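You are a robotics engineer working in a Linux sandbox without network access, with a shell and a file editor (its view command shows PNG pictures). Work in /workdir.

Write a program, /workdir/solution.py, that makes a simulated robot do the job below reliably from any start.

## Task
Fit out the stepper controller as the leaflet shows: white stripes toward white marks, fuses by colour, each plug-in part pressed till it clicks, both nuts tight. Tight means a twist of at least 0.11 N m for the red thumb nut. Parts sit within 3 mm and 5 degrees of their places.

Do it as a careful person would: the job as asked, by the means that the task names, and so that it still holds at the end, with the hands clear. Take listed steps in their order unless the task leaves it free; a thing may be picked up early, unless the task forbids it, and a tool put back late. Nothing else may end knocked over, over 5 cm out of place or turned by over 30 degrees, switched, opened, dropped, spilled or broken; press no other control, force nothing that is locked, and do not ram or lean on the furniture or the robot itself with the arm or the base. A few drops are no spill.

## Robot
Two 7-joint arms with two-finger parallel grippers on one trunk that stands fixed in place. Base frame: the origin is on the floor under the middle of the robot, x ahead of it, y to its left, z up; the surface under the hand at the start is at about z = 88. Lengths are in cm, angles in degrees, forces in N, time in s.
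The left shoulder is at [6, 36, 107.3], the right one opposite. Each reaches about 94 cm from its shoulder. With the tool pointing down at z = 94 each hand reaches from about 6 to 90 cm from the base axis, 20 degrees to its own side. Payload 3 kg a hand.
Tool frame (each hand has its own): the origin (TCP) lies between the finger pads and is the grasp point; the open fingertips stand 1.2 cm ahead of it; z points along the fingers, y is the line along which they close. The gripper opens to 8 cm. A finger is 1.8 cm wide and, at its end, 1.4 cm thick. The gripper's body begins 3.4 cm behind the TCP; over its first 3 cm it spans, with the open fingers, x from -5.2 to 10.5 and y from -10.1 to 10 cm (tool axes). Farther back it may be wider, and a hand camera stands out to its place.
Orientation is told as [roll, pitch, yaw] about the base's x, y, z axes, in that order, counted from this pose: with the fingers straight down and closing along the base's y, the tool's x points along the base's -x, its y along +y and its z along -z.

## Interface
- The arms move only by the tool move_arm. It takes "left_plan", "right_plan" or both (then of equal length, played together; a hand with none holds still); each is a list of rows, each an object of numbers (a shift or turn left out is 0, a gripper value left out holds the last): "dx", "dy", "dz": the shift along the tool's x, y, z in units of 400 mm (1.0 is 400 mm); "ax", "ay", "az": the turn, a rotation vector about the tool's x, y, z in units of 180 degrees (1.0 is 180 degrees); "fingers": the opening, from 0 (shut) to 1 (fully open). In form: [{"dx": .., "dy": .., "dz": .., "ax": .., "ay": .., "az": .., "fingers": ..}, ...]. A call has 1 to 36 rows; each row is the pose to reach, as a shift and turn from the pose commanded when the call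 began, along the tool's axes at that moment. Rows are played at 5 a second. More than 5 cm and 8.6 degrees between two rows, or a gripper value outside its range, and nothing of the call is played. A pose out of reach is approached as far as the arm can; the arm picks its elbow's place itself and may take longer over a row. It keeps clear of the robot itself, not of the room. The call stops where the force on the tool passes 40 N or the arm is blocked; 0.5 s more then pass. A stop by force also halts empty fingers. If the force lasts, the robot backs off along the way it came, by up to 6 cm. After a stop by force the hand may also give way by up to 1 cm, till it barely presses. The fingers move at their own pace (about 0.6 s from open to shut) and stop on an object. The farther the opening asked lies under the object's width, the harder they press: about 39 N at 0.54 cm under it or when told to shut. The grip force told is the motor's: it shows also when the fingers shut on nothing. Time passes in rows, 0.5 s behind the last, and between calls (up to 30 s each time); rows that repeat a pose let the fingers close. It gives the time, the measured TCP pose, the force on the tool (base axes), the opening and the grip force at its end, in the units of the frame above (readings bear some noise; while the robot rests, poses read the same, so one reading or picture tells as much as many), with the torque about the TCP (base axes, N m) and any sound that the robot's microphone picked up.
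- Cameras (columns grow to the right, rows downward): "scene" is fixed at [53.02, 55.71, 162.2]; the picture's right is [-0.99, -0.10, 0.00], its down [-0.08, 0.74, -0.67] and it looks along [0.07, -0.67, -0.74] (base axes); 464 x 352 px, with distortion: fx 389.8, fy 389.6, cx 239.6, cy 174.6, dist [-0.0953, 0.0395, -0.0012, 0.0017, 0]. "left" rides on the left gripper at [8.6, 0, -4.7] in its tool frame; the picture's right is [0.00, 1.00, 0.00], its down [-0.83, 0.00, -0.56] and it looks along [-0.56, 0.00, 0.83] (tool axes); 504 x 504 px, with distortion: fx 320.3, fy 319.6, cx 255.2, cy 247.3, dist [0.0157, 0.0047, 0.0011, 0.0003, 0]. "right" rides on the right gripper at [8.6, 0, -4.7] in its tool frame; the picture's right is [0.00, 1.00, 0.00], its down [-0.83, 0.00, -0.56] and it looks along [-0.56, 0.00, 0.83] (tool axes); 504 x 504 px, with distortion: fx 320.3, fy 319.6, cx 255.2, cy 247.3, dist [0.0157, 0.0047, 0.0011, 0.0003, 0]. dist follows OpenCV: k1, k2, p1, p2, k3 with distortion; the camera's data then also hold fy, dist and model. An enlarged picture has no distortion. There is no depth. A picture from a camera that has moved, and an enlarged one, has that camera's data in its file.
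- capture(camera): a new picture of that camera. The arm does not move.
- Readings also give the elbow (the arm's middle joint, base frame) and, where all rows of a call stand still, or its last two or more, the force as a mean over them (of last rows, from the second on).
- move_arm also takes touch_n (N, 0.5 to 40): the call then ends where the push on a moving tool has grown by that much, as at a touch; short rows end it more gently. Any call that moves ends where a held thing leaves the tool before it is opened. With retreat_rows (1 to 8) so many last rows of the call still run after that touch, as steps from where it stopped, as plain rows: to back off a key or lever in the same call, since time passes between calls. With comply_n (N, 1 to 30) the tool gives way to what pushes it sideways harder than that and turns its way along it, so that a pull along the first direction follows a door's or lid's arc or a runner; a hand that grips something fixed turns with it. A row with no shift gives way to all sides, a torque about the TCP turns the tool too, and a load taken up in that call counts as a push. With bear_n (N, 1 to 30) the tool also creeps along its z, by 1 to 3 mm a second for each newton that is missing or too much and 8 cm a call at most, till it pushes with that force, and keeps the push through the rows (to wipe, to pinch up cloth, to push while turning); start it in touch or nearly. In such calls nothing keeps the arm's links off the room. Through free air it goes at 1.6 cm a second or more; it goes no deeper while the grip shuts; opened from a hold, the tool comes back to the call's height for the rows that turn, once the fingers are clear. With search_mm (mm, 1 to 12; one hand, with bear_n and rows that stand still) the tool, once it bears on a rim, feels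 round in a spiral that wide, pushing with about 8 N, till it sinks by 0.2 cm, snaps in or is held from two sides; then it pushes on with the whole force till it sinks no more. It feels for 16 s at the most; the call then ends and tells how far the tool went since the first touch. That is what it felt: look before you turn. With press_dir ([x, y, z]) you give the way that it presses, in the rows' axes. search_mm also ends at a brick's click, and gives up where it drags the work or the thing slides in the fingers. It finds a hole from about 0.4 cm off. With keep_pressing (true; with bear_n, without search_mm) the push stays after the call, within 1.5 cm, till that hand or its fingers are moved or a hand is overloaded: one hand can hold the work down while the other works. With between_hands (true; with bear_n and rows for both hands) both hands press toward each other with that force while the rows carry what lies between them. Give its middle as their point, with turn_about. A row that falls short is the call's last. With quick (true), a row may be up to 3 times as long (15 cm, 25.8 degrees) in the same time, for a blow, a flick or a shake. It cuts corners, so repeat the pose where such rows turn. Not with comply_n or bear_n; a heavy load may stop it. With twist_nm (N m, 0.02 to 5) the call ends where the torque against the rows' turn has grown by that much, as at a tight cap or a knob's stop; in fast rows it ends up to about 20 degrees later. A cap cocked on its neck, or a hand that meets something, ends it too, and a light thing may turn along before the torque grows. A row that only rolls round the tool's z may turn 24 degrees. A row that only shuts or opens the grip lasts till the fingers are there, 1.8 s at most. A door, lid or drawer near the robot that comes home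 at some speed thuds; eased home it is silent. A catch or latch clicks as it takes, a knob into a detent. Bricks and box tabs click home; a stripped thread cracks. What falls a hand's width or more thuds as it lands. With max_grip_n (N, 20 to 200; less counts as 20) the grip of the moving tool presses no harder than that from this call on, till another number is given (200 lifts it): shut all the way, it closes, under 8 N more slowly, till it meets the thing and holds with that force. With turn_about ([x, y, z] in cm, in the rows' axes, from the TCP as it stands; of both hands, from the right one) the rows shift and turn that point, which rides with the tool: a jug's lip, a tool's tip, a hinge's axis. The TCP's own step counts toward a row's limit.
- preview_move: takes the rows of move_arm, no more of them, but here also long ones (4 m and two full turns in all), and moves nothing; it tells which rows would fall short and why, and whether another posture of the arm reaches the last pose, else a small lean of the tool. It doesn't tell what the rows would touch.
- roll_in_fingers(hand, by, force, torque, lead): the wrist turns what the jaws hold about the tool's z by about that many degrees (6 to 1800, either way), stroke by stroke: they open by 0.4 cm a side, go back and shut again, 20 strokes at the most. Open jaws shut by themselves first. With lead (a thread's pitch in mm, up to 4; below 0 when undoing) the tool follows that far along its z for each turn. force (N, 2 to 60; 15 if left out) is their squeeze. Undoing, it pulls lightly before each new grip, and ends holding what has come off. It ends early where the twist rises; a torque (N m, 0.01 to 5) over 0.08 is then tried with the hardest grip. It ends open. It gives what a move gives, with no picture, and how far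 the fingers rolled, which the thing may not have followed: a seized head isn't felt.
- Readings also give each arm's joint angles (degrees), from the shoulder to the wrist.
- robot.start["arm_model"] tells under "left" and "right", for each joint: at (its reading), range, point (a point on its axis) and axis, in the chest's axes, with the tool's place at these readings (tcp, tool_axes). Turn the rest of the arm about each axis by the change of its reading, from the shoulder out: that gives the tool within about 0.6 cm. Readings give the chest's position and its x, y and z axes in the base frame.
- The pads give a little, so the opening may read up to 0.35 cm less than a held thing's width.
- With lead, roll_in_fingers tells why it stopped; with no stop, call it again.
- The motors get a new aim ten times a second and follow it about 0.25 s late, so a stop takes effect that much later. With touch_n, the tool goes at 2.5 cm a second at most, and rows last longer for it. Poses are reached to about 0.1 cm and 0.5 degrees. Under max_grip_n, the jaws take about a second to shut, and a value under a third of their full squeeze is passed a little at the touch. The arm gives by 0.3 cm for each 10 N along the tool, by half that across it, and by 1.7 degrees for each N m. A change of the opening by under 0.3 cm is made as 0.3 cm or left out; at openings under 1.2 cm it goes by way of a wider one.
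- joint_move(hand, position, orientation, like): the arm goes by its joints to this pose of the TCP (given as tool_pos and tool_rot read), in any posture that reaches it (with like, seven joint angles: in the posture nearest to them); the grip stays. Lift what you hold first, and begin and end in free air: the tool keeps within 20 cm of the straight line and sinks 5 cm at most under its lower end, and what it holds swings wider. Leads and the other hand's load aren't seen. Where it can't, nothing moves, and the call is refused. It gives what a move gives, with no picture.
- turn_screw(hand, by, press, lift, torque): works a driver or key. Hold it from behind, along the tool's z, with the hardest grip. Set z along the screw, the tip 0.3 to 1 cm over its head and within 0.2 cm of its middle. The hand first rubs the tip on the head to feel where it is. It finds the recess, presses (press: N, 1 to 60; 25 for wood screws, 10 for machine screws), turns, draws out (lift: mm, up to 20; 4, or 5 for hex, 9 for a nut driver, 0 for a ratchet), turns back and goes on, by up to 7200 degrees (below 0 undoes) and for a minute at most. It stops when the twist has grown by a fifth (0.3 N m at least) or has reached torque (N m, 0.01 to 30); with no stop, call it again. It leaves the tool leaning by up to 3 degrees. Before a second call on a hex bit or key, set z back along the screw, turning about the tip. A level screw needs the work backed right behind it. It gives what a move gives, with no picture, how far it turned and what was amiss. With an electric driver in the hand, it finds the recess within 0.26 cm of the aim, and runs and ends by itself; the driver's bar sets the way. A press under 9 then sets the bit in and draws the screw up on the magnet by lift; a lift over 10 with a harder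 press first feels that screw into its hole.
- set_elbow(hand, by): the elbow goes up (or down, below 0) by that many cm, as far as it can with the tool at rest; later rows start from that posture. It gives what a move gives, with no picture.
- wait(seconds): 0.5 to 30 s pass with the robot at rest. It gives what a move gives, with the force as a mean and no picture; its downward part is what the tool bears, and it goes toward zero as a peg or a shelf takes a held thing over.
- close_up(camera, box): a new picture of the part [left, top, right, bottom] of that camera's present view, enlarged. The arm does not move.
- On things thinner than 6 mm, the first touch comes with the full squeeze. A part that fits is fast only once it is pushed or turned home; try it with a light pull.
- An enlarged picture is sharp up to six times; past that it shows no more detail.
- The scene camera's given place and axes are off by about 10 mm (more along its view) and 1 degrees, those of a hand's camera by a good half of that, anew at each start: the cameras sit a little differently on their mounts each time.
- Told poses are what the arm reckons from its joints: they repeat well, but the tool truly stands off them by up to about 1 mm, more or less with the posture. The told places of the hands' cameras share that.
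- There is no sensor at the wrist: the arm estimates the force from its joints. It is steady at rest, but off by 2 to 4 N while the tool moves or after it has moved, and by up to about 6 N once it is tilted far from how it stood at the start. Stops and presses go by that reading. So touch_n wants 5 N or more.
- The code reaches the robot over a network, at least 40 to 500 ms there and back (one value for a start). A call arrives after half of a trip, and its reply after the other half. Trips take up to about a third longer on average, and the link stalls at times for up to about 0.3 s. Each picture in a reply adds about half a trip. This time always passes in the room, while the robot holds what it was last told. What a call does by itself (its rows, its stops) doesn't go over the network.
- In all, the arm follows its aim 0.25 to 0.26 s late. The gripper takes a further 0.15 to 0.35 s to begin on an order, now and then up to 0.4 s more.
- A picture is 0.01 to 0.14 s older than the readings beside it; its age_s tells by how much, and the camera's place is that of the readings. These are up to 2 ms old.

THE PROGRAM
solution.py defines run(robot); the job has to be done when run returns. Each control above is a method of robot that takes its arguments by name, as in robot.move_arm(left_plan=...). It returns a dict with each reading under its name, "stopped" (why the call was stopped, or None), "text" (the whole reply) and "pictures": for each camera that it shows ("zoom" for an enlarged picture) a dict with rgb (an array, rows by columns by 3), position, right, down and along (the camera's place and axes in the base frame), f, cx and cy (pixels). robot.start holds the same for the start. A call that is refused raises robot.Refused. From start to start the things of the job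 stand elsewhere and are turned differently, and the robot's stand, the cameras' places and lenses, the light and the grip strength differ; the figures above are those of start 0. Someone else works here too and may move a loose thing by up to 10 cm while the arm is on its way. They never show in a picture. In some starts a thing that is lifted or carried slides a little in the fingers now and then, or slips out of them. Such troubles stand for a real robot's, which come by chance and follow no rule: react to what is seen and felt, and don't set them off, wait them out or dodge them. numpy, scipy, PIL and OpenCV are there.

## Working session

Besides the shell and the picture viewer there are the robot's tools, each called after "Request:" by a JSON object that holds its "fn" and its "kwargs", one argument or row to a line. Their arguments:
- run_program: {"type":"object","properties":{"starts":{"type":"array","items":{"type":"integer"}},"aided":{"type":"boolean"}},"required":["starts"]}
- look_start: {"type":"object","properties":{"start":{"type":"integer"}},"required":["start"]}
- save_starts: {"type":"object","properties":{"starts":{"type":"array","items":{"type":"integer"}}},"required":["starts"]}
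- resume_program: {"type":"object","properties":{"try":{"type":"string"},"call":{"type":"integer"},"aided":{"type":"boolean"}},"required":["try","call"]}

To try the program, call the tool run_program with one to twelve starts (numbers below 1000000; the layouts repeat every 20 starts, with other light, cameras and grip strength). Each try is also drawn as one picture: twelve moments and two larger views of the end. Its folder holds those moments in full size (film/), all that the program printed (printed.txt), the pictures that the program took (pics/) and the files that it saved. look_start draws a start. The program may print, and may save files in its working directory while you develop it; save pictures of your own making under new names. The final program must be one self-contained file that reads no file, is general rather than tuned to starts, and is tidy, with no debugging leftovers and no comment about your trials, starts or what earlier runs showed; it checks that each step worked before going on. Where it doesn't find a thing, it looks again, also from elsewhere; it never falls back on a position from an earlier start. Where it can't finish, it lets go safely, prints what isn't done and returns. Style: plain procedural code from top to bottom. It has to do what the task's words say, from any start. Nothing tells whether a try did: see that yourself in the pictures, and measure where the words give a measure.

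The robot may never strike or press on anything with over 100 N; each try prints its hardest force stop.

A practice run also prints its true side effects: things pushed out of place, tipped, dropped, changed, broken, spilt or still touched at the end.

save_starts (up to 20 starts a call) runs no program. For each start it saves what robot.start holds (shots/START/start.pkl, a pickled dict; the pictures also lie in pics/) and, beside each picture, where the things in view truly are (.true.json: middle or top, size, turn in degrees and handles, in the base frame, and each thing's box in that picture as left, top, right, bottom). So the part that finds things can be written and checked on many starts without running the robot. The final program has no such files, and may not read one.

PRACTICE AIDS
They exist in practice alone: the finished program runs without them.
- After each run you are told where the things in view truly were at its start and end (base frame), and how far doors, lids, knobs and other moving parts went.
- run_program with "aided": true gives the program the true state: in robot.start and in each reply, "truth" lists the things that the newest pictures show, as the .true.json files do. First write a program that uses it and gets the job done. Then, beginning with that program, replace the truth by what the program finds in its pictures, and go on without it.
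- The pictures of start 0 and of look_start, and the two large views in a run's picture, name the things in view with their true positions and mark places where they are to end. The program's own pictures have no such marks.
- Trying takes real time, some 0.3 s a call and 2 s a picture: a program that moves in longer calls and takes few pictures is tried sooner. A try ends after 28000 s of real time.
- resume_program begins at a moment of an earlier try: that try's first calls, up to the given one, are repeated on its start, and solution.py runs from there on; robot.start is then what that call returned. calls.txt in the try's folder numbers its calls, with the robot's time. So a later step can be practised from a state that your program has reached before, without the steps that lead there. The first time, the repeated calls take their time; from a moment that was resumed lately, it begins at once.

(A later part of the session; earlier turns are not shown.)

```bash
cd /workdir && cat src/a_*.py src/b_*.py
```

```text
"""Fits out the stepper controller in the order of its leaflet.

Lengths are in cm and poses are 4 x 4 matrices. The board's frame has its origin in the middle of the
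circuit board's top, x along the rows of sockets and y from the fuses to the terminal blocks. A part's
frame has its origin under its foot, with the white stripe toward -y.
"""
from collections import namedtuple
from functools import lru_cache
from itertools import islice

import cv2
import numpy as np
from numpy.linalg import inv, norm
from scipy.ndimage import maximum_filter
from scipy.optimize import least_squares
from scipy.signal import argrelmin
from scipy.spatial.transform import Rotation

# A box, or with depth 0 a cylinder; with no height it is a print.
Solid = namedtuple("Solid", "x y width depth bottom top colour", defaults=[None])

COLUMNS = (5.1, 1.7, -1.7, -5.1)
FUSES = {"red": -7.4, "blue": -4.4, "yellow": -1.4}
STUDS = [Solid(x, 0.3, 0.49, 0, 0, 4.5) for x in (-8, 8)]
SOCKETS = ([Solid(x, 4.4, 2.08, 1.18, 0, 0.7, "green") for x in COLUMNS]
           + [Solid(x, 0.3, 1.58, 2.08, 0, 0.7) for x in COLUMNS]
           + [Solid(x, -3.9, 1.93, 0.72, 0, 0.7, shade) for shade, x in FUSES.items()]
           + [Solid(x, -3.9, 1.58, 1.98, 0, 0.7) for x in (1.8, 5.0)]
           + [Solid(-8, 3.9, 1.68, 3.08, 0, 0.7), Solid(8.1, -3.9, 1.29, 1.29, 0, 0.68), Solid(8.1, -3.9, 0.6, 0, 0.68, 1.75)])
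MARKS = ([Solid(x, 3.55, 1.82, 0.32, 0, 0, "white") for x in COLUMNS]
         + [Solid(x, -1.05, 1.42, 0.37, 0, 0, "white") for x in COLUMNS]
         + [Solid(-8, 2.05, 1.52, 0.37, 0, 0, "white")])
BOARD = MARKS + SOCKETS + STUDS + [Solid(8.2, y, 0.8, 0, 0, 0.6) for y in (3.5, 4.9)]
TRAY_X, TRAY_Y, TRAY_Z, TABLE_Z = 28.7, (-6.45, 13.0), -3.75, -6.15
HOUSING = [Solid(0, 0, 19.6, 12.4, TRAY_Z, 0)]
TRAY = [Solid(0, sum(TRAY_Y) / 2, 2 * TRAY_X, TRAY_Y[1] - TRAY_Y[0], TABLE_Z, TRAY_Z)]
TABLE = [Solid(0, 27.5, 160, 80, TABLE_Z - 4, TABLE_Z)]

# Each colour's hue in degrees, and the least saturation that counts.
HUES = {"red": (1, 0.2), "orange": (20, 0.2), "yellow": (50, 0.2), "green": (131, 0.14), "board": (213, 0.2),
        "blue": (225, 0.2), "purple": (267, 0.11)}

SHAPES = {
    "terminal block": [Solid(0, 0, 1.6, 0.7, 0, 0.58), Solid(0, 0, 2.03, 1.18, 0.58, 1.87, "green"),
                       Solid(0, -0.45, 1.92, 0.25, 1.89, 1.89, "white")]
                      + [Solid(x, 0.07, 0.345, 0, 1.89, 1.89) for x in (-0.75, -0.25, 0.25, 0.75)],
    "driver": [Solid(0, 0, 1.1, 1.6, 0, 0.58), Solid(0, 0, 1.53, 2.09, 0.58, 0.75, "purple"),
               Solid(0, 0.15, 1.29, 1.4, 0.75, 0.94), Solid(0, -0.87, 1.4, 0.3, 0.75, 0.9, "white")]
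              + [Solid(x * 0.29, 0.15, 0.125, 1.4, 0.94, 1.96) for x in range(-2, 3)],
    "module": [Solid(0, 0, 1.2, 2.6, 0, 0.58), Solid(0, 0, 1.8, 3.19, 0.58, 0.74, "dark"),
               Solid(0, 0.25, 1.44, 1.98, 0.74, 1.53), Solid(0, -1.31, 1.5, 0.4, 0.74, 1.03, "white")],
    "knob": [Solid(0, 0, 1.8, 0, 0, 1.5, "dark"), Solid(0, 0, 1.59, 0, 1.5, 1.6), Solid(0, 0, 1.31, 0, 1.6, 1.6)],
    "relay": [Solid(0, 0, 1.1, 1.5, 0, 0.59), Solid(0, 0, 1.51, 1.93, 0.59, 2.11, "orange")],
    "pillar": [Solid(0, 0, 1.4, 0, 0, 3.0, "pale"), Solid(0, 0, 0.65, 0, 3.0, 3.0)],
    "nut": [Solid(0, 0, 1.2, 0, 0, 0.3), Solid(0, 0, 1.6, 0, 0.3, 1.2, "red"), Solid(0, 0, 0.64, 0, 1.2, 1.2)],
    "bridge": [Solid(0, 0, 18, 3.41, 0, 0.3)]
              + [Solid(x, 0, 2.99, 2.99, 0.3, 1.28, "dark") for x in (-3.4, 3.4)]
              + [Solid(x, 0, 2.78, 0, 1.28, 1.28) for x in (-3.4, 3.4)]
              + [Solid(x, 0, 0.58, 0, 0.3, 0.3) for x in (-8, 8)],
    **{shade + " fuse": [Solid(0, 0, 1.81, 0.5, 0.56, 1.8, shade)] + [Solid(x, 0, 0.5, 0.07, 0, 0.56) for x in (-0.46, 0.46)]
       for shade in FUSES},
}

# period: the turn after which a part looks the same, 0 if it is round. stand: its foot's height in its stand on the tray.
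# entry: how far above its seat it first meets the board's counterpart. hold: where the fingertips go (x, y, z).
# widths: what the jaws span along its y and its x.
Part = namedtuple("Part", "period stand entry hold widths")
PARTS = {
    "terminal block": Part(360, 0, 0.65, (0, 0, 1.0), (1.15, 2.07)),
    "driver": Part(360, 0, 0.65, (0, 0.15, 1.1), (1.4, 1.3)),
    "relay": Part(180, 0, 0.65, (0, 0, 1.1), (1.95, 1.55)),
    "nut": Part(0, 0, 1.3, (0, 0, 0.4), (1.6, 1.6)),
    **{shade + " fuse": Part(180, 0.07, 0.65, (0, 0, 0.9), (0.5, 1.89)) for shade in FUSES},
    "knob": Part(0, 0, 1.2, (0, 0, 0.6), (1.8, 1.8)),
    "module": Part(360, 0, 0.65, (0, 0.25, 1.14), (1.96, 1.46)),
    "pillar": Part(0, 0, 4.6, (0, 0, 1.8), (1.4, 1.4)),
    "bridge": Part(180, 0.8, 1.6, (3.4, 0, 0.55), (3.0, 3.0)),
}
ON_STUDS = ("pillar", "bridge", "nut")
NUT_PITCH, NUT_TRAVEL, NUT_TWIST = 0.08, 0.45, 0.16

# The leaflet's steps: each part with its seat (x, y, z) on the board.
STEPS = ([("terminal block", (x, 4.4, 0.1)) for x in COLUMNS]
         + [("knob", (8.1, -3.9, 0.72)), ("module", (-8, 3.9, 0.1))]
         + [("driver", (x, 0.3, 0.1)) for x in COLUMNS]
         + [(shade + " fuse", (x, -3.9, 0.1)) for shade, x in FUSES.items()]
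         + [("relay", (x, -3.9, 0.1)) for x in (1.8, 5.0)]
         + [("pillar", (x, 0.3, 0)) for x in (8, -8)]
         + [("bridge", (0, 0.3, 3.0))]
         + [("nut", (x, 0.3, 3.3)) for x in (-8, 8)])

SHOULDERS = {"left": np.array([6.0, 36.0, 107.3]), "right": np.array([6.0, -36.0, 107.3])}
SIDE = {"left": 1, "right": -1}
DOWN = np.diag([-1.0, 1.0, -1.0, 1.0])
MOUNT = np.array([[0, -0.8268, -0.5625, 8.56], [1, 0, 0, 0], [0, -0.5625, 0.8268, -4.7], [0, 0, 0, 1]])
TIP = 1.2
ARM_REACH = 70.9
STEEP = 32
STILL = [(0, 0)]

state = {}


class Failed(Exception):
    """A step did not work out."""


# ---------------------------------------------------------------- poses

def flat(x=0.0, y=0.0, z=0.0, yaw=0.0):
    """A shift with a turn about z, in degrees."""
    return nudge([x, y, z, 0, 0, yaw])


def nudge(vector):
    """The pose of a shift and a rotation vector in degrees."""
    pose = np.eye(4)
    pose[:3, :3] = Rotation.from_rotvec(vector[3:6], degrees=True).as_matrix()
    pose[:3, 3] = vector[:3]
    return pose


def unfold(pose):
    """The shift and the rotation vector of a pose."""
    return np.r_[pose[:3, 3], Rotation.from_matrix(pose[:3, :3]).as_rotvec(degrees=True)]


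def carry(pose, points):
    return np.asarray(points, float) @ pose[:3, :3].T + pose[:3, 3]


def raised(pose, height):
    return flat(z=height) @ pose


def yaw_of(pose):
    return np.degrees(np.arctan2(-pose[0, 1], pose[1, 1]))


def wrapped(angle, period=360):
    return (angle + period / 2) % period - period / 2


def tilt_of(pose):
    return np.degrees(np.arccos(np.clip(pose[2, 2], -1, 1)))


def lean_of(tool):
    return 180 - tilt_of(tool)


def apart(first, second):
    return norm(first[:2, 3] - second[:2, 3])


def turn_between(first, second):
    return norm(unfold(inv(first) @ second)[3:])


# ---------------------------------------------------------------- shapes

def skin(solids):
    """Points all over the boxes around these solids."""
    points = []
    for x, y, width, depth, bottom, top, _ in solids:
        size = np.array([width, depth or width, top - bottom])
        grid = np.stack(np.meshgrid(*[np.linspace(-0.5, 0.5, int(side / 0.55) + 2) for side in size]), -1).reshape(-1, 3)
        points.append(grid[(abs(grid) == 0.5).any(1)] * size + [x, y, (top + bottom) / 2])
    return np.vstack(points)


def centre_of(kind):
    """A part's centre of mass, roughly."""
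    solids = SHAPES[kind]
    return np.average([(s.x, s.y, (s.top + s.bottom) / 2) for s in solids], 0,
                      [s.width * (s.depth or s.width) * (s.top - s.bottom) for s in solids])


@lru_cache(None)
def rests(kind):
    """The poses in which a part stays put on the plane z = 0, with its centre over the origin; upright first."""
    found = [flat(z=PARTS[kind].stand)]
    if kind == "bridge":
        return found + [flat()]
    points = skin(SHAPES[kind])
    for turn in range(0, PARTS[kind].period or 1, 90):
        last = 170 if turn or kind == "pillar" else 183
        poses = [nudge([0, 0, 0, tilt, 0, 0]) @ flat(yaw=turn) @ flat(*-centre_of(kind)) for tilt in range(50, last)]
        heights = np.array([-carry(pose, points)[:, 2].min() for pose in poses])
        found += [raised(poses[k], heights[k]) for k in argrelmin(heights, order=5)[0]]
    return found


def ends_of(kind, pose):
    """A pose, and for a pillar also the one with its ends swapped."""
    return [pose, pose @ nudge([0, 0, SHAPES[kind][0].top, 0, 180, 0])] if kind == "pillar" else [pose]


def likes(kind, pose):
    """The poses in which a part looks as it does in this one."""
    return [end @ flat(yaw=turn) for end in ends_of(kind, pose) for turn in range(0, 360, PARTS[kind].period or 30)]


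def nearest_like(kind, pose, model):
    """Of the poses in which a part looks as it does in this one, that which is turned most like the model."""
    pose = min(ends_of(kind, pose), key=lambda end: tilt_of(inv(end) @ model))
    change, period = inv(pose) @ model, PARTS[kind].period
    spin = np.degrees(np.arctan2(change[1, 0] - change[0, 1], change[0, 0] + change[1, 1]))
    return pose @ flat(yaw=period * round(spin / period) if period else spin)


# ---------------------------------------------------------------- matching shapes to pictures

def told_camera(picture):
    u, _, vt = np.linalg.svd(np.stack([picture["right"], picture["down"], picture["along"]], 1))
    pose = np.eye(4)
    pose[:3, :3], pose[:3, 3] = u @ vt, picture["position"]
    return pose


def make_view(picture, hand):
    rgb = (np.asarray(picture["rgb"]) * state[hand]["gains"]).astype(np.float32)
    told = told_camera(picture)
    return {"told": told, "camera": told @ state[hand]["mount"], "f": picture["f"], "rgb": rgb,
            "centre": np.array([picture["cx"], picture["cy"]]), "size": np.array(rgb.shape[1::-1]),
            "tones": cv2.GaussianBlur(np.log(rgb + 40) * 100, (0, 0), 1.0), "maps": {}}


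def project(view, points):
    seen = carry(inv(view["camera"]), points)
    return seen[..., :2] / np.maximum(seen[..., 2:], 0.5) * view["f"] + view["centre"]


def in_picture(view, pixels):
    return ((pixels > 3) & (pixels < view["size"] - 4)).all(-1)


def pixels_per_cm(view, pose):
    return view["f"] / max(carry(inv(view["camera"]), pose[:3, 3])[2], 5)


def sample(image, pixels):
    pixels = pixels.astype(np.float32)
    return cv2.remap(image, pixels[..., 0], pixels[..., 1], cv2.INTER_LINEAR)


def hidden(points, eye, solids):
    """Which points lie behind or inside the solids, as seen from the eye."""
    skin = 0.015
    ray = eye - points
    ray = np.where(abs(ray) < 1e-9, 1e-9, ray)
    behind = np.zeros(len(points), bool)
    for x, y, width, depth, bottom, top, _ in solids:
        if top == bottom:
            continue
        ends = (np.array([[bottom + skin], [top - skin]]) - points[:, 2]) / ray[:, 2]
        enter, leave = np.maximum(ends.min(0), 0), np.minimum(ends.max(0), 1)
        start = points[:, :2] - [x, y]
        if depth:
            half = np.array([width, depth]) / 2 - skin
            ends = np.stack([-half - start, half - start]) / ray[:, :2]
            first, last = ends.min(0).max(1), ends.max(0).min(1)
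        else:
            a, b = (ray[:, :2] ** 2).sum(1), (start * ray[:, :2]).sum(1)
            root = np.sqrt(np.maximum(b * b - a * ((start ** 2).sum(1) - (width / 2 - skin) ** 2), 0))
            first, last = (-b - root) / a, (-b + root) / a
        behind |= np.maximum(enter, first) < np.minimum(leave, last)
    return behind


def visible(view, solids, pose, points, blockers):
    eye = view["camera"][:3, 3]
    world = carry(pose, points)
    keep = in_picture(view, project(view, world))
    for place, others in [(pose, solids), *blockers]:
        back = inv(place)
        keep[keep] = ~hidden(carry(back, world[keep]), carry(back, eye), others)
    return keep


def outline(view, solids, pose, gap, blockers=()):
    """Points along the edges of a shape that are in sight, and the edges' directions, in its frame."""
    eye = carry(inv(pose), view["camera"][:3, 3])
    points, ways, lines = [], [], []
    for x, y, width, depth, bottom, top, _ in solids:
        if depth:
            corners = np.array([[-1, -1], [1, -1], [1, 1], [-1, 1]]) * [width / 2, depth / 2] + [x, y]
            lines += [((*corners[k - 1], z), (*corners[k], z)) for z in {bottom, top} for k in range(4)]
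        else:
            angle = np.linspace(0, 2 * np.pi, int(np.pi * width / gap) + 3, endpoint=False)
            for z in {bottom, top}:
                points.append(np.c_[np.cos(angle), np.sin(angle), 0 * angle] * width / 2 + [x, y, z])
                ways.append(np.c_[-np.sin(angle), np.cos(angle), 0 * angle])
            spread = np.arccos(min(1, width / 2 / np.hypot(eye[0] - x, eye[1] - y)))
            angle = np.arctan2(eye[1] - y, eye[0] - x) + np.array([spread, -spread])
            corners = np.c_[np.cos(angle), np.sin(angle)] * width / 2 + [x, y]
        if top > bottom:
            lines += [((*corner, bottom), (*corner, top)) for corner in corners]
    for start, end in np.array(lines).reshape(-1, 2, 3):
        length = norm(end - start)
        count = max(2, round(length / gap))
        points.append(start + np.arange(1, count)[:, None] / count * (end - start))
        ways.append(np.tile((end - start) / length, (count - 1, 1)))
    points, ways = np.vstack(points), np.vstack(ways)
    keep = visible(view, solids, pose, points, blockers)
    return points[keep], ways[keep]


def paintwork(view, solids, pose, blockers=()):
    """For each colour of a shape, evenly spread points of that colour that are in sight, in its frame."""
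    eye = carry(inv(pose), view["camera"][:3, 3])
    chance = np.random.default_rng(0)
    spots = {}
    for x, y, width, depth, bottom, top, colour in solids:
        if colour is None:
            continue
        middle, size = np.array([x, y, (top + bottom) / 2]), np.array([width, depth or width, top - bottom])
        sight = (eye - middle) / norm(eye - middle)
        areas = np.roll(size, 1) * np.roll(size, 2) * abs(sight)
        faces = np.repeat([0, 1, 2], np.round(areas * min(100, 240 / areas.sum())).astype(int))
        points = chance.uniform(-0.5, 0.5, (len(faces), 3)) * np.maximum(size - 0.08, 0)
        points[np.arange(len(faces)), faces] = np.copysign(size / 2, sight)[faces]
        if not depth:
            points[:, :2] /= np.maximum(norm(points[:, :2], axis=1, keepdims=True) / (width / 2), 1)
        spots.setdefault(colour, []).append(points + middle)
    spots = {colour: np.vstack(points) for colour, points in spots.items()}
    return {colour: points[visible(view, solids, pose, points, blockers)] for colour, points in spots.items()}


def colour_map(view, colour):
    """How well each pixel suits a colour, from 0 to 1."""
    if colour not in view["maps"]:
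        hue, richness, light = cv2.split(cv2.cvtColor(cv2.GaussianBlur(view["rgb"], (0, 0), 0.8), cv2.COLOR_RGB2HSV))
        if colour in HUES:
            middle, least = HUES[colour]
            suits = np.exp(-0.5 * (wrapped(hue - middle) / 14) ** 2) * np.clip(richness / least - 1, 0, 1)
        else:
            small = cv2.resize(light, (63, 63), interpolation=cv2.INTER_AREA).astype(np.uint8)
            ratio = light / (cv2.resize(cv2.medianBlur(small, 31), light.shape[::-1]) + 1.0)
            low, high = {"dark": (0.75, 0.5), "white": (1.0, 1.3), "pale": (0.55, 0.95)}[colour]
            suits = np.clip((ratio - low) / (high - low), 0, 1)
            if colour != "dark":
                suits = suits * np.clip(3 - richness * 9, 0, 1)
        view["maps"][colour] = suits.astype(np.float32)
    return view["maps"][colour]


def edge_map(view, blur):
    """The picture's edges as vectors of twice their angle, spread over so many pixels."""
    blur = max(1.0, round(blur * 2) / 2)
    if blur not in view["maps"]:
        gx, gy = (cv2.Sobel(view["tones"], cv2.CV_32F, *order) / 8 for order in ((1, 0), (0, 1)))
        doubled = np.dstack([(gx * gx - gy * gy).mean(2), 2 * (gx * gy).mean(2)])
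        power = norm(doubled, axis=2) + 1e-6
        floor = max(0.7, 3 * np.sqrt(np.median(power)))
        ridge = cv2.Canny((gx * 50).astype(np.int16), (gy * 50).astype(np.int16), 35 * floor, 60 * floor,
                          L2gradient=True) > 0
        field = doubled * (ridge / (power + floor ** 2))[..., None]
        field = cv2.GaussianBlur(field.astype(np.float32), (0, 0), blur) * blur * 2.5
        view["maps"][blur] = field / np.maximum(norm(field, axis=2, keepdims=True), 1)
    return view["maps"][blur]


def edge_normals(view, pose, points, ways):
    pixels = project(view, carry(pose, points))
    along = project(view, carry(pose, points + 0.01 * ways)) - pixels
    return pixels, along[:, ::-1] * [-1, 1] / (norm(along, axis=1, keepdims=True) + 1e-9)


def moved(pose, anchor, change):
    """The pose after a shift and turn that are told in the anchor's frame."""
    return anchor @ nudge(change) @ inv(anchor) @ pose


def scores(view, solids, pose, anchor, changes, blur, blockers=()):
    """How well the shape's edges and its colours suit the picture after each of these small changes."""
    points, ways = outline(view, solids, pose, max(0.07, blur * 2) * (2 if len(solids) > 12 else 1), blockers)
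    if len(points) < 10:
        return np.zeros((2, len(changes)))
    tweaked = [moved(pose, anchor, step) for step in np.eye(6) * 0.1]

    def shifted(spots):
        pixels = project(view, carry(pose, spots))
        slopes = np.stack([project(view, carry(other, spots)) - pixels for other in tweaked]) * 10
        return pixels.astype(np.float32) + np.tensordot(changes.astype(np.float32), slopes.astype(np.float32), 1)

    nx, ny = edge_normals(view, pose, points, ways)[1].T
    found = sample(edge_map(view, blur * pixels_per_cm(view, pose)), shifted(points))
    edges = (found[..., 0] @ (nx * nx - ny * ny) + found[..., 1] @ (2 * nx * ny)) / len(points)
    colours, weights = [np.zeros(len(changes))], [1e-6]
    for colour, spots in paintwork(view, solids, pose, blockers).items():
        if len(spots):
            colours.append(sample(colour_map(view, colour), shifted(spots[::1 + len(spots) // 60])).mean(1))
            weights.append(min(len(spots), 20))
    return np.array([edges, np.average(colours, 0, weights)])


def merit(view, solids, pose, blockers=()):
    """How well a shape at this pose suits the picture, up to 1."""
    edges, colours = scores(view, solids, pose, pose, np.zeros((1, 6)), 0.035, blockers)[:, 0]
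    return max(edges, 0) * (0.3 + 0.7 * colours)


def nearest_edges(view, pose, points, ways, reach):
    """For each point the best edge within so many pixels: its place, the way across it, and a weight."""
    pixels, normals = edge_normals(view, pose, points, ways)
    steps = np.arange(-reach - 1.5, reach + 1.6, 0.5)
    line = pixels[:, None] + steps[:, None] * normals[:, None]
    tones = sample(view["tones"], line)
    slope = norm(tones[:, 2:] - tones[:, :-2], axis=2)
    before, middle, after, steps = slope[:, :-2], slope[:, 1:-1], slope[:, 2:], steps[2:-2]
    peaks = np.where((middle >= after) & (middle > before) & in_picture(view, line[:, 2:-2]), middle, 0)
    best = (np.arange(len(points)), (np.sqrt(peaks) * np.exp(-1.4 * (steps / reach) ** 2)).argmax(1))
    offset = steps[best[1]] + np.clip(0.25 * (before - after)[best]
                                      / np.minimum((before - 2 * middle + after)[best], -1e-6), -0.5, 0.5)
    return pixels + offset[:, None] * normals, normals, np.clip((peaks[best] - 1.5) / 5, 0, 1)


def fit(view, solids, pose, doubt, blockers=(), anchor=None, expected=None):
    """Moves a pose, by a millimetre or so, till the shape's edges lie on the picture's.

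    doubt tells how far it may be from the expected pose along and about each axis of the anchor.
    """
    scale = pixels_per_cm(view, pose)
    anchor = flat(*pose[:3, 3]) if anchor is None else anchor
    expected = pose if expected is None else expected
    doubt = np.maximum(doubt, 1e-3)
    change = unfold(inv(anchor) @ pose @ inv(expected) @ anchor)
    for reach in (0.08, 0.06, 0.04, 0.04):
        points, ways = outline(view, solids, pose, 0.15 if len(solids) > 12 else 0.08, blockers)
        if len(points) < 10:
            break
        reach = max(2.0, reach * scale)
        targets, normals, weights = nearest_edges(view, pose, points, ways, reach)
        weights = weights / (0.012 * scale) * np.sqrt((2 * len(solids) + 20) / len(points))

        def misses(vector):
            across = ((project(view, carry(moved(expected, anchor, vector), points)) - targets) * normals).sum(1)
            soft = reach / 3 * np.sign(across) * np.sqrt(np.log1p((3 * across / reach) ** 2))
            return np.r_[soft * weights, vector / doubt]

        change = least_squares(misses, change, x_scale=doubt, max_nfev=10).x
        pose = moved(expected, anchor, change)
    return pose


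def climb(view, solids, pose, spread, blockers=(), anchor=None):
    """Tries ever smaller random changes of a pose and keeps those that suit the picture best."""
    chance = np.random.default_rng(1)
    for blur, share in ((0.08, 1.0), (0.06, 0.6), (0.04, 0.35), (0.03, 0.15)):
        about = flat(*pose[:3, 3]) if anchor is None else anchor
        changes = np.r_[np.zeros((1, 6)), chance.normal(size=(1200, 6)) * spread * share]
        score = [1, 0.5] @ scores(view, solids, pose, about, changes, blur, blockers)
        pose = moved(pose, about, changes[score.argmax()])
    return pose


def slide(view, solids, guesses, span, step=0.1, blockers=()):
    """Slides each guess over a level square and gives (score, pose) where they suit best, best first."""
    line = np.arange(-span, span + step / 2, step)
    changes = np.array([(x, y, 0, 0, 0, 0) for x in line for y in line])
    rough = []
    for guess in guesses:
        score = [1, 0.5] @ scores(view, solids, guess, flat(*guess[:3, 3]), changes, 0.8 * step, blockers)
        rough.append((score.max(), nudge(changes[score.argmax()]) @ guess))
    return sorted(rough, key=lambda item: -item[0])


def refine(view, solids, poses, spread, blockers=()):
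    """Fits each of the rough poses and gives the best as (merit, pose)."""
    found = []
    for pose in poses:
        pose = fit(view, solids, climb(view, solids, pose, spread, blockers), 2 * np.array(spread), blockers)
        found.append((merit(view, solids, pose, blockers), pose))
    return max(found, key=lambda item: item[0])
```

```bash
cd /workdir && cat src/c_*.py src/d_*.py src/e_*.py
```

```text
# ---------------------------------------------------------------- moving and looking

def call(control, **arguments):
    state["reply"] = getattr(state["robot"], control)(**arguments)
    return state["reply"]


def reading(hand):
    pose = np.eye(4)
    pose[:3, :3] = Rotation.from_euler("xyz", state["reply"][hand + "_tool_rot"], degrees=True).as_matrix()
    pose[:3, 3] = state["reply"][hand + "_tool_pos"]
    return pose @ DOWN


def measured(hand):
    """The tool's pose as read, less the offset that the reading had at the last picture."""
    return reading(hand) @ state[hand]["offset"]


def heard(sound):
    return any(line.startswith("heard") and sound in line for line in state["reply"]["text"].splitlines())


def opening(hand):
    return state["reply"][hand + "_gripper_width"]


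def aim(hand):
    return state[hand]["aim"]


def tray_of(hand):
    """The tray's frame as this hand sees it: the pose that the board had at first."""
    return state[hand]["tray"]


def board_of(hand):
    return tray_of(hand) @ state["drift"]


def other(hand):
    return "left" if hand == "right" else "right"


def wrist_turn(hand, pose):
    """The tool's heading, counted within the turn that this wrist can make."""
    middle = -65 * SIDE[hand]
    return middle + wrapped(yaw_of(pose) - middle)


def stretch(hand, pose):
    """How far the wrist lies from the shoulder."""
    axis = pose[:3, 2]
    away = pose[:3, 3] - 20.7 * axis - SHOULDERS[hand]
    return np.hypot(away @ axis, norm(np.cross(away, axis)) - 8.8)


def reachable(hand, pose):
    """Whether the arm gets there; a hand that leans far has to point ahead with its camera on top."""
    if lean_of(pose) > STEEP and (lean_of(pose) > 101 or pose[2, 0] < 0 or pose[1, 1] > -0.97):
        return False
    return abs(wrist_turn(hand, pose) + 65 * SIDE[hand]) <= 135 and stretch(hand, pose) <= ARM_REACH


def drawn_in(hand, pose):
    """The pose, shifted toward the shoulder as far as the arm's length needs."""
    toward = SHOULDERS[hand][:2] - pose[:2, 3]
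    while stretch(hand, pose) > ARM_REACH:
        pose = flat(*(0.2 * toward / norm(toward))) @ pose
    return pose


def between(hand, start, end, pace):
    """Poses that lead from start to end, a row apart."""
    first, last = wrist_turn(hand, start), wrist_turn(hand, end)
    lean = unfold(inv(flat(yaw=-first) @ start) @ flat(yaw=-last) @ end) * [0, 0, 0, 1, 1, 1]
    shift = end[:3, 3] - start[:3, 3]
    count = int(max(norm(shift) / pace, (abs(last - first) + norm(lean)) / 8)) + 1
    poses = []
    for share in np.arange(1, count + 1) / count:
        pose = flat(yaw=share * (last - first)) @ start @ nudge(share * lean)
        pose[:3, 3] = start[:3, 3] + share * shift
        poses.append(pose)
    return poses


def move(hand, waypoints, fingers=None, pace=4.0, **options):
    """Leads the tool through the waypoints and lets it come to rest. Tells whether it got to the last one."""
    poses = [aim(hand)]
    for waypoint in waypoints:
        poses += between(hand, poses[-1], waypoint, pace)
    poses += [poses[-1]] * (0 if "bear_n" in options else 3)
    for first in range(1, len(poses), 36):
        rows = []
        for pose in poses[first:first + 36]:
            change = unfold(inv(aim(hand)) @ pose) / [40, 40, 40, 180, 180, 180]
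            rows.append(dict(zip(("dx", "dy", "dz", "ax", "ay", "az"), change.tolist())))
            if fingers is not None:
                rows[-1]["fingers"] = float(np.clip(fingers / 8, 0, 1))
        reply = call("move_arm", **{hand + "_plan": rows}, **options)
        miss = unfold(inv(pose) @ measured(hand))
        if reply["stopped"] or norm(miss[:3]) > 0.6 or norm(miss[3:]) > 3 or "bear_n" in options:
            state[hand]["aim"] = measured(hand)
            return False
        state[hand]["aim"] = pose
    return True


def grip(hand, width, **options):
    move(hand, [aim(hand)], width, **options)
    return opening(hand)


def way_up(hand, pose, height):
    """Poses that lead straight up to this height and there bring a leaning hand back to pointing down."""
    above = drawn_in(hand, raised(pose, max(0, height - pose[2, 3])))
    if lean_of(pose) <= STEEP:
        return [above]
    return [above, drawn_in(hand, flat(*above[:3, 3], yaw_of(above)) @ DOWN)]


def travel(hand, goal, fingers=None, pace=4.0):
    """Goes up, across above the studs, and down."""
    clear = tray_of(hand)[2, 3] + 5.2 + TIP
    if not move(hand, [*way_up(hand, aim(hand), clear), *way_up(hand, goal, clear)[::-1], goal], fingers, pace):
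        raise Failed(f"the {hand} hand did not get where it was sent")


def park(hand):
    """Takes a hand out of the other's way."""
    rest = flat(36, 46 * SIDE[hand], 116, -45 * SIDE[hand]) @ DOWN
    if norm(aim(hand)[:3, 3] - rest[:3, 3]) > 3:
        move(hand, [*way_up(hand, aim(hand), 106), rest])


def camera_pose(heading, lean, target, distance):
    """The tool pose whose camera looks at the target from this far."""
    pose = flat(yaw=heading) @ nudge([0, 0, 0, *lean, 0]) @ DOWN
    pose[:3, 3] = target - carry(pose @ MOUNT, [0, 0, distance])
    return pose


def look(hand, target, half):
    """An enlarged picture of what lies within half cm of the target."""
    lens = state["robot"].start["pictures"][hand]
    seen = carry(inv(aim(hand) @ MOUNT @ state[hand]["mount"]), target)
    size = np.clip(half * lens["f"] / seen[2], 42, 250)
    middle = np.clip(seen[:2] / seen[2] * lens["f"] + [lens["cx"], lens["cy"]], size, 503 - size)
    box = np.r_[middle - size, middle + size].round().astype(int).tolist()
    view = make_view(state["robot"].close_up(camera=hand, box=box)["pictures"]["zoom"], hand)
    view["tool"] = state[hand]["aim"] = view["told"] @ inv(MOUNT)
    state[hand]["offset"] = inv(reading(hand)) @ view["tool"]
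    return view


# ---------------------------------------------------------------- the board and the cameras

def on_level(view, pixels, height):
    """Where these pixels' rays meet a level plane."""
    rays = np.c_[(pixels - view["centre"]) / view["f"], np.ones(len(pixels))] @ view["camera"][:3, :3].T
    eye = view["camera"][:3, 3]
    return eye + rays * ((height - eye[2]) / np.minimum(rays[:, 2], -0.05))[:, None]


def board_guesses(view, height):
    """Rough poses of the blue patches that are about as large as the circuit board."""
    blue = (cv2.blur(colour_map(view, "board"), (3, 3)) > 0.3).astype(np.uint8)
    guesses = []
    for rim in cv2.findContours(blue, cv2.RETR_EXTERNAL, cv2.CHAIN_APPROX_SIMPLE)[0]:
        points = on_level(view, rim[:, 0].astype(float), height)[:, :2].astype(np.float32)
        middle, (length, width), angle = cv2.minAreaRect(points)
        if length < width:
            length, width, angle = width, length, angle + 90
        if 13 < length < 25 and 8 < width < 16:
            guesses += [flat(*middle, height + rise, angle + turn + flip)
                        for rise in (-1.4, 0, 1.4) for turn in (-4, -2, 0, 2, 4) for flip in (0, 180)]
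    return guesses


def find_board():
    """Looks over the bench from one place after another till the board is found."""
    park("left")
    for x, y, z in ((48, -2, 120), (44, -16, 122), (44, 10, 122), (56, -8, 120), (36, -2, 122)):
        move("right", [drawn_in("right", flat(x, y, z) @ DOWN)])
        view = look("right", carry(aim("right") @ MOUNT, [0, -2, 36]), 24)
        guesses = board_guesses(view, 94.0)
        if guesses:
            rough = [pose for _, pose in slide(view, BOARD, guesses, 3.0, 0.2)[:3]]
            score, pose = refine(view, BOARD, rough, [0.2, 0.2, 0.4, 0.5, 0.5, 1])
            if score > 0.12:
                return flat(*pose[:3, 3], yaw_of(pose))
    raise Failed("the controller's board was not found")


def calibrate(hand):
    """Finds how this hand's camera sits on its mount, and the board's pose, from several views of the board."""
    park(other(hand))
    side, board = SIDE[hand], tray_of(hand)
    middle = carry(board, [-1, 0.5, 0])
    sights, whites = [], []
    for heading, lean, distance in ((0, (0, 0), 21), (0, (0, -22), 25), (45, (0, 0), 21), (-45, (0, 0), 21),
                                    (-90, (0, -18), 24), (-90, (0, 0), 21)):
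        travel(hand, drawn_in(hand, camera_pose(yaw_of(board) + 90 + side * heading, lean, middle, distance)))
        view = look(hand, middle, 9)
        guesses = [raised(board, rise) @ flat(yaw=turn) for rise in (-1.5, -0.75, 0, 0.75, 1.5) for turn in (-1.5, 0, 1.5)]
        rough = [pose for _, pose in slide(view, BOARD, guesses, 3.0, 0.15)[:2]]
        score, pose = refine(view, BOARD, rough, [0.15, 0.15, 0.3, 0.6, 0.6, 0.7])
        if score > 0.3:
            points = outline(view, BOARD, pose, 0.8)[0]
            sights.append((view, points, project(view, carry(pose, points))))
            whites.append(sample(view["rgb"], project(view, carry(pose, paintwork(view, BOARD, pose)["white"]))[None])[0])
    if len(sights) < 4:
        raise Failed(f"the {hand} camera could not be checked against the board")

    def misses(vector):
        pose = board @ flat(*vector[6:])
        return np.concatenate([(project({**view, "camera": view["told"] @ nudge(vector[:6])}, carry(pose, points))
                                - pixels).ravel() for view, points, pixels in sights])

    answer = least_squares(misses, np.zeros(10), loss="soft_l1").x
    white = np.median(np.vstack(whites), 0)
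    state[hand]["gains"] = white.mean() / white
    state[hand]["mount"] = nudge(answer[:6])
    state[hand]["tray"] = board @ flat(*answer[6:])


# ---------------------------------------------------------------- finding the loose parts

def fitted_solids():
    """The parts that are on the board, in its frame."""
    return [solid._replace(x=solid.x + x, y=solid.y + y, bottom=solid.bottom + z, top=solid.top + z)
            for kind, (x, y, z) in STEPS[:state["done"]] for solid in SHAPES[kind]]


def controller():
    return HOUSING + SOCKETS + STUDS + fitted_solids()


def fingers_of(hand):
    """The two fingers, as (pose, solids)."""
    half = opening(hand) / 2
    return (aim(hand), [Solid(0, side * (half + thick / 2 - 0.04), 2.0, thick, top, tip)
                        for side in (-1, 1) for thick, top, tip in ((1.6, -0.6, TIP), (2.7, -6, -0.6))])


def level_at(points):
    """The height of the board, the tray or the table under these points of the tray's frame."""
    levels = np.full(np.shape(points)[:-1], TABLE_Z)
    for frame, (solid,) in ((np.eye(4), TRAY), (state["drift"], HOUSING)):
        inside = abs(carry(inv(frame), points)[..., :2] - [solid.x, solid.y]) < [solid.width / 2, solid.depth / 2]
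        levels = np.where(inside.all(-1), solid.top, levels)
    return levels


def place_of(kind, pose):
    """The point of the board, tray or table under a part's centre."""
    centre = carry(pose, centre_of(kind))
    return np.r_[centre[:2], level_at(centre)]


def showing(kind, pose):
    """A loose part's shape, less what its stand hides."""
    in_holder = "fuse" in kind and tilt_of(pose) < 20
    return SHAPES[kind][:1] if in_holder else SHAPES[kind]


def turned(kind, rest):
    """A resting pose at all the turns about the vertical that look different."""
    whole = 360 if 20 < tilt_of(rest) < 160 else PARTS[kind].period
    return [flat(yaw=turn) @ rest for turn in range(0, whole or 1, 3 if kind == "bridge" else 15)]


def spots(view, hand, kind, middle, reach, anyhow):
    """Places near the middle where a picture may show such a part, likeliest first.

    It is taken to stand on the tray, or with anyhow to lie any way up on the board, the tray or the table.
    """
    line = np.arange(-reach, reach, 0.15)
    changes = np.array([(x, y, 0, 0, 0, 0) for x in line for y in line])
    places = changes[:, :3] + [*middle, 0]
    levels, found = level_at(places), []
    for level in set(levels) & ({0, TRAY_Z, TABLE_Z} if anyhow else {TRAY_Z}):
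        anchor, best = tray_of(hand) @ flat(*middle, level), np.zeros(len(places))
        for rest in rests(kind)[:None if anyhow else 1]:
            for pose in turned(kind, rest):
                edges, colours = scores(view, showing(kind, pose), anchor @ pose, anchor, changes, 0.12)
                best = np.maximum(best, edges * (0.3 + 0.7 * colours) * (levels == level))
        peaks = (best == maximum_filter(best.reshape(len(line), -1), 17).ravel()) & (best > 0.25)
        found += [(best[k], (*places[k, :2], level)) for k in np.flatnonzero(peaks)]
    return [place for _, place in sorted(found, reverse=True)]


def match(view, hand, kind, place):
    """The best pose for a part that rests near this place, as (merit, pose in the tray's frame)."""
    tray = tray_of(hand)
    blockers = [fingers_of(hand), (board_of(hand), controller())]
    rough = [item for rest in rests(kind)
             for item in slide(view, showing(kind, rest), [tray @ flat(*place) @ pose for pose in turned(kind, rest)], 0.9)]
    tries = []
    for _, pose in sorted(rough, key=lambda item: -item[0]):
        if len(tries) < 5 and all(abs(tilt_of(pose) - tilt_of(known)) > 10
                                  or turn_between(nearest_like(kind, pose, known), known) > 40 for known in tries):
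            tries.append(pose)
    found = []
    for pose in tries:
        upright = tilt_of(pose) < 20
        turn = 1.5 if kind == "bridge" else 4 if PARTS[kind].period else 0
        spread = [0.08, 0.08, 0.003, 0, 0, turn] if upright else [0.08, 0.08, 0.02, 1.5, 1.5, 4]
        score, pose = refine(view, showing(kind, pose), [pose], spread, blockers)
        found.append((score * (1 if upright else 0.85), inv(tray) @ pose))
    return max(found, key=lambda item: item[0])


def missing(kind):
    """Whether a part of this kind is still to be fitted whose place is not known."""
    return sum(name == kind for name, _ in STEPS[state["done"]:]) > sum(name == kind for name, _ in state["loose"])


def is_known(point, room):
    """Whether a known part, loose or fitted, has its centre this near to a point."""
    parts = state["loose"] + [(kind, state["drift"] @ flat(*seat)) for kind, seat in STEPS[:state["done"]]]
    return any(norm(carry(pose, centre_of(kind))[:2] - point[:2]) < room for kind, pose in parts)


def note_parts(view, hand, kinds, middle, reach, anyhow):
    """Adds what a picture shows of the missing kinds around the middle to the known loose parts."""
    for kind in filter(missing, kinds):
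        places = [place for place in spots(view, hand, kind, middle, reach, anyhow) if not is_known(place, 1.2)]
        matches = [match(view, hand, kind, place) for place in places[:4]]
        for score, pose in sorted(matches, key=lambda item: -item[0]):
            if score > 0.33 and missing(kind) and not is_known(place_of(kind, pose), 1.0):
                state["loose"].append((kind, pose))


def scan(station, heading, tiles, kinds, anyhow):
    """Takes a hand's camera over a station on the tray and looks at the tiles around it, one by one."""
    hand = "left" if carry(tray_of("left"), [*station, 0])[1] > 0 else "right"
    tray = tray_of(hand)
    park(other(hand))
    middle = carry(tray, [*station, TRAY_Z + 1])
    travel(hand, drawn_in(hand, camera_pose(yaw_of(tray) + 90 - heading * SIDE[hand], (0, 8), middle, 25)), 8)
    if "bridge" in kinds and missing("bridge"):
        note_parts(look(hand, middle, 14), hand, ["bridge"], station, 8, anyhow)
    small = [kind for kind in kinds if kind != "bridge"]
    for tile in np.add(station, tiles):
        if any(map(missing, small)):
            note_parts(look(hand, carry(tray, [*tile, TRAY_Z + 1]), 7), hand, small, tile, 5.3, anyhow)


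def survey(kinds, first=(0, 0), anyhow=True):
    """Looks over the tray, beginning near the given place, till no part of these kinds is missing.

    With anyhow it goes on to look from other sides and over the table around the tray.
    """
    near = [(x, y) for x in (-4.8, 4.8) for y in (-4.8, 4.8)]
    wide = [(x, y) for x in (0, -9.6, 9.6) for y in (0, -9.6, 9.6)]
    rounds = [(0, near), (70, wide), (-40, wide)] if anyhow else [(0, near)]
    for heading, tiles in rounds:
        for station in sorted([(19.3, 3.3), (-19.3, 3.3), (0, 3.3)], key=lambda place: norm(np.subtract(place, first))):
            if any(map(missing, kinds)):
                scan(station, heading, tiles, kinds, anyhow)
```

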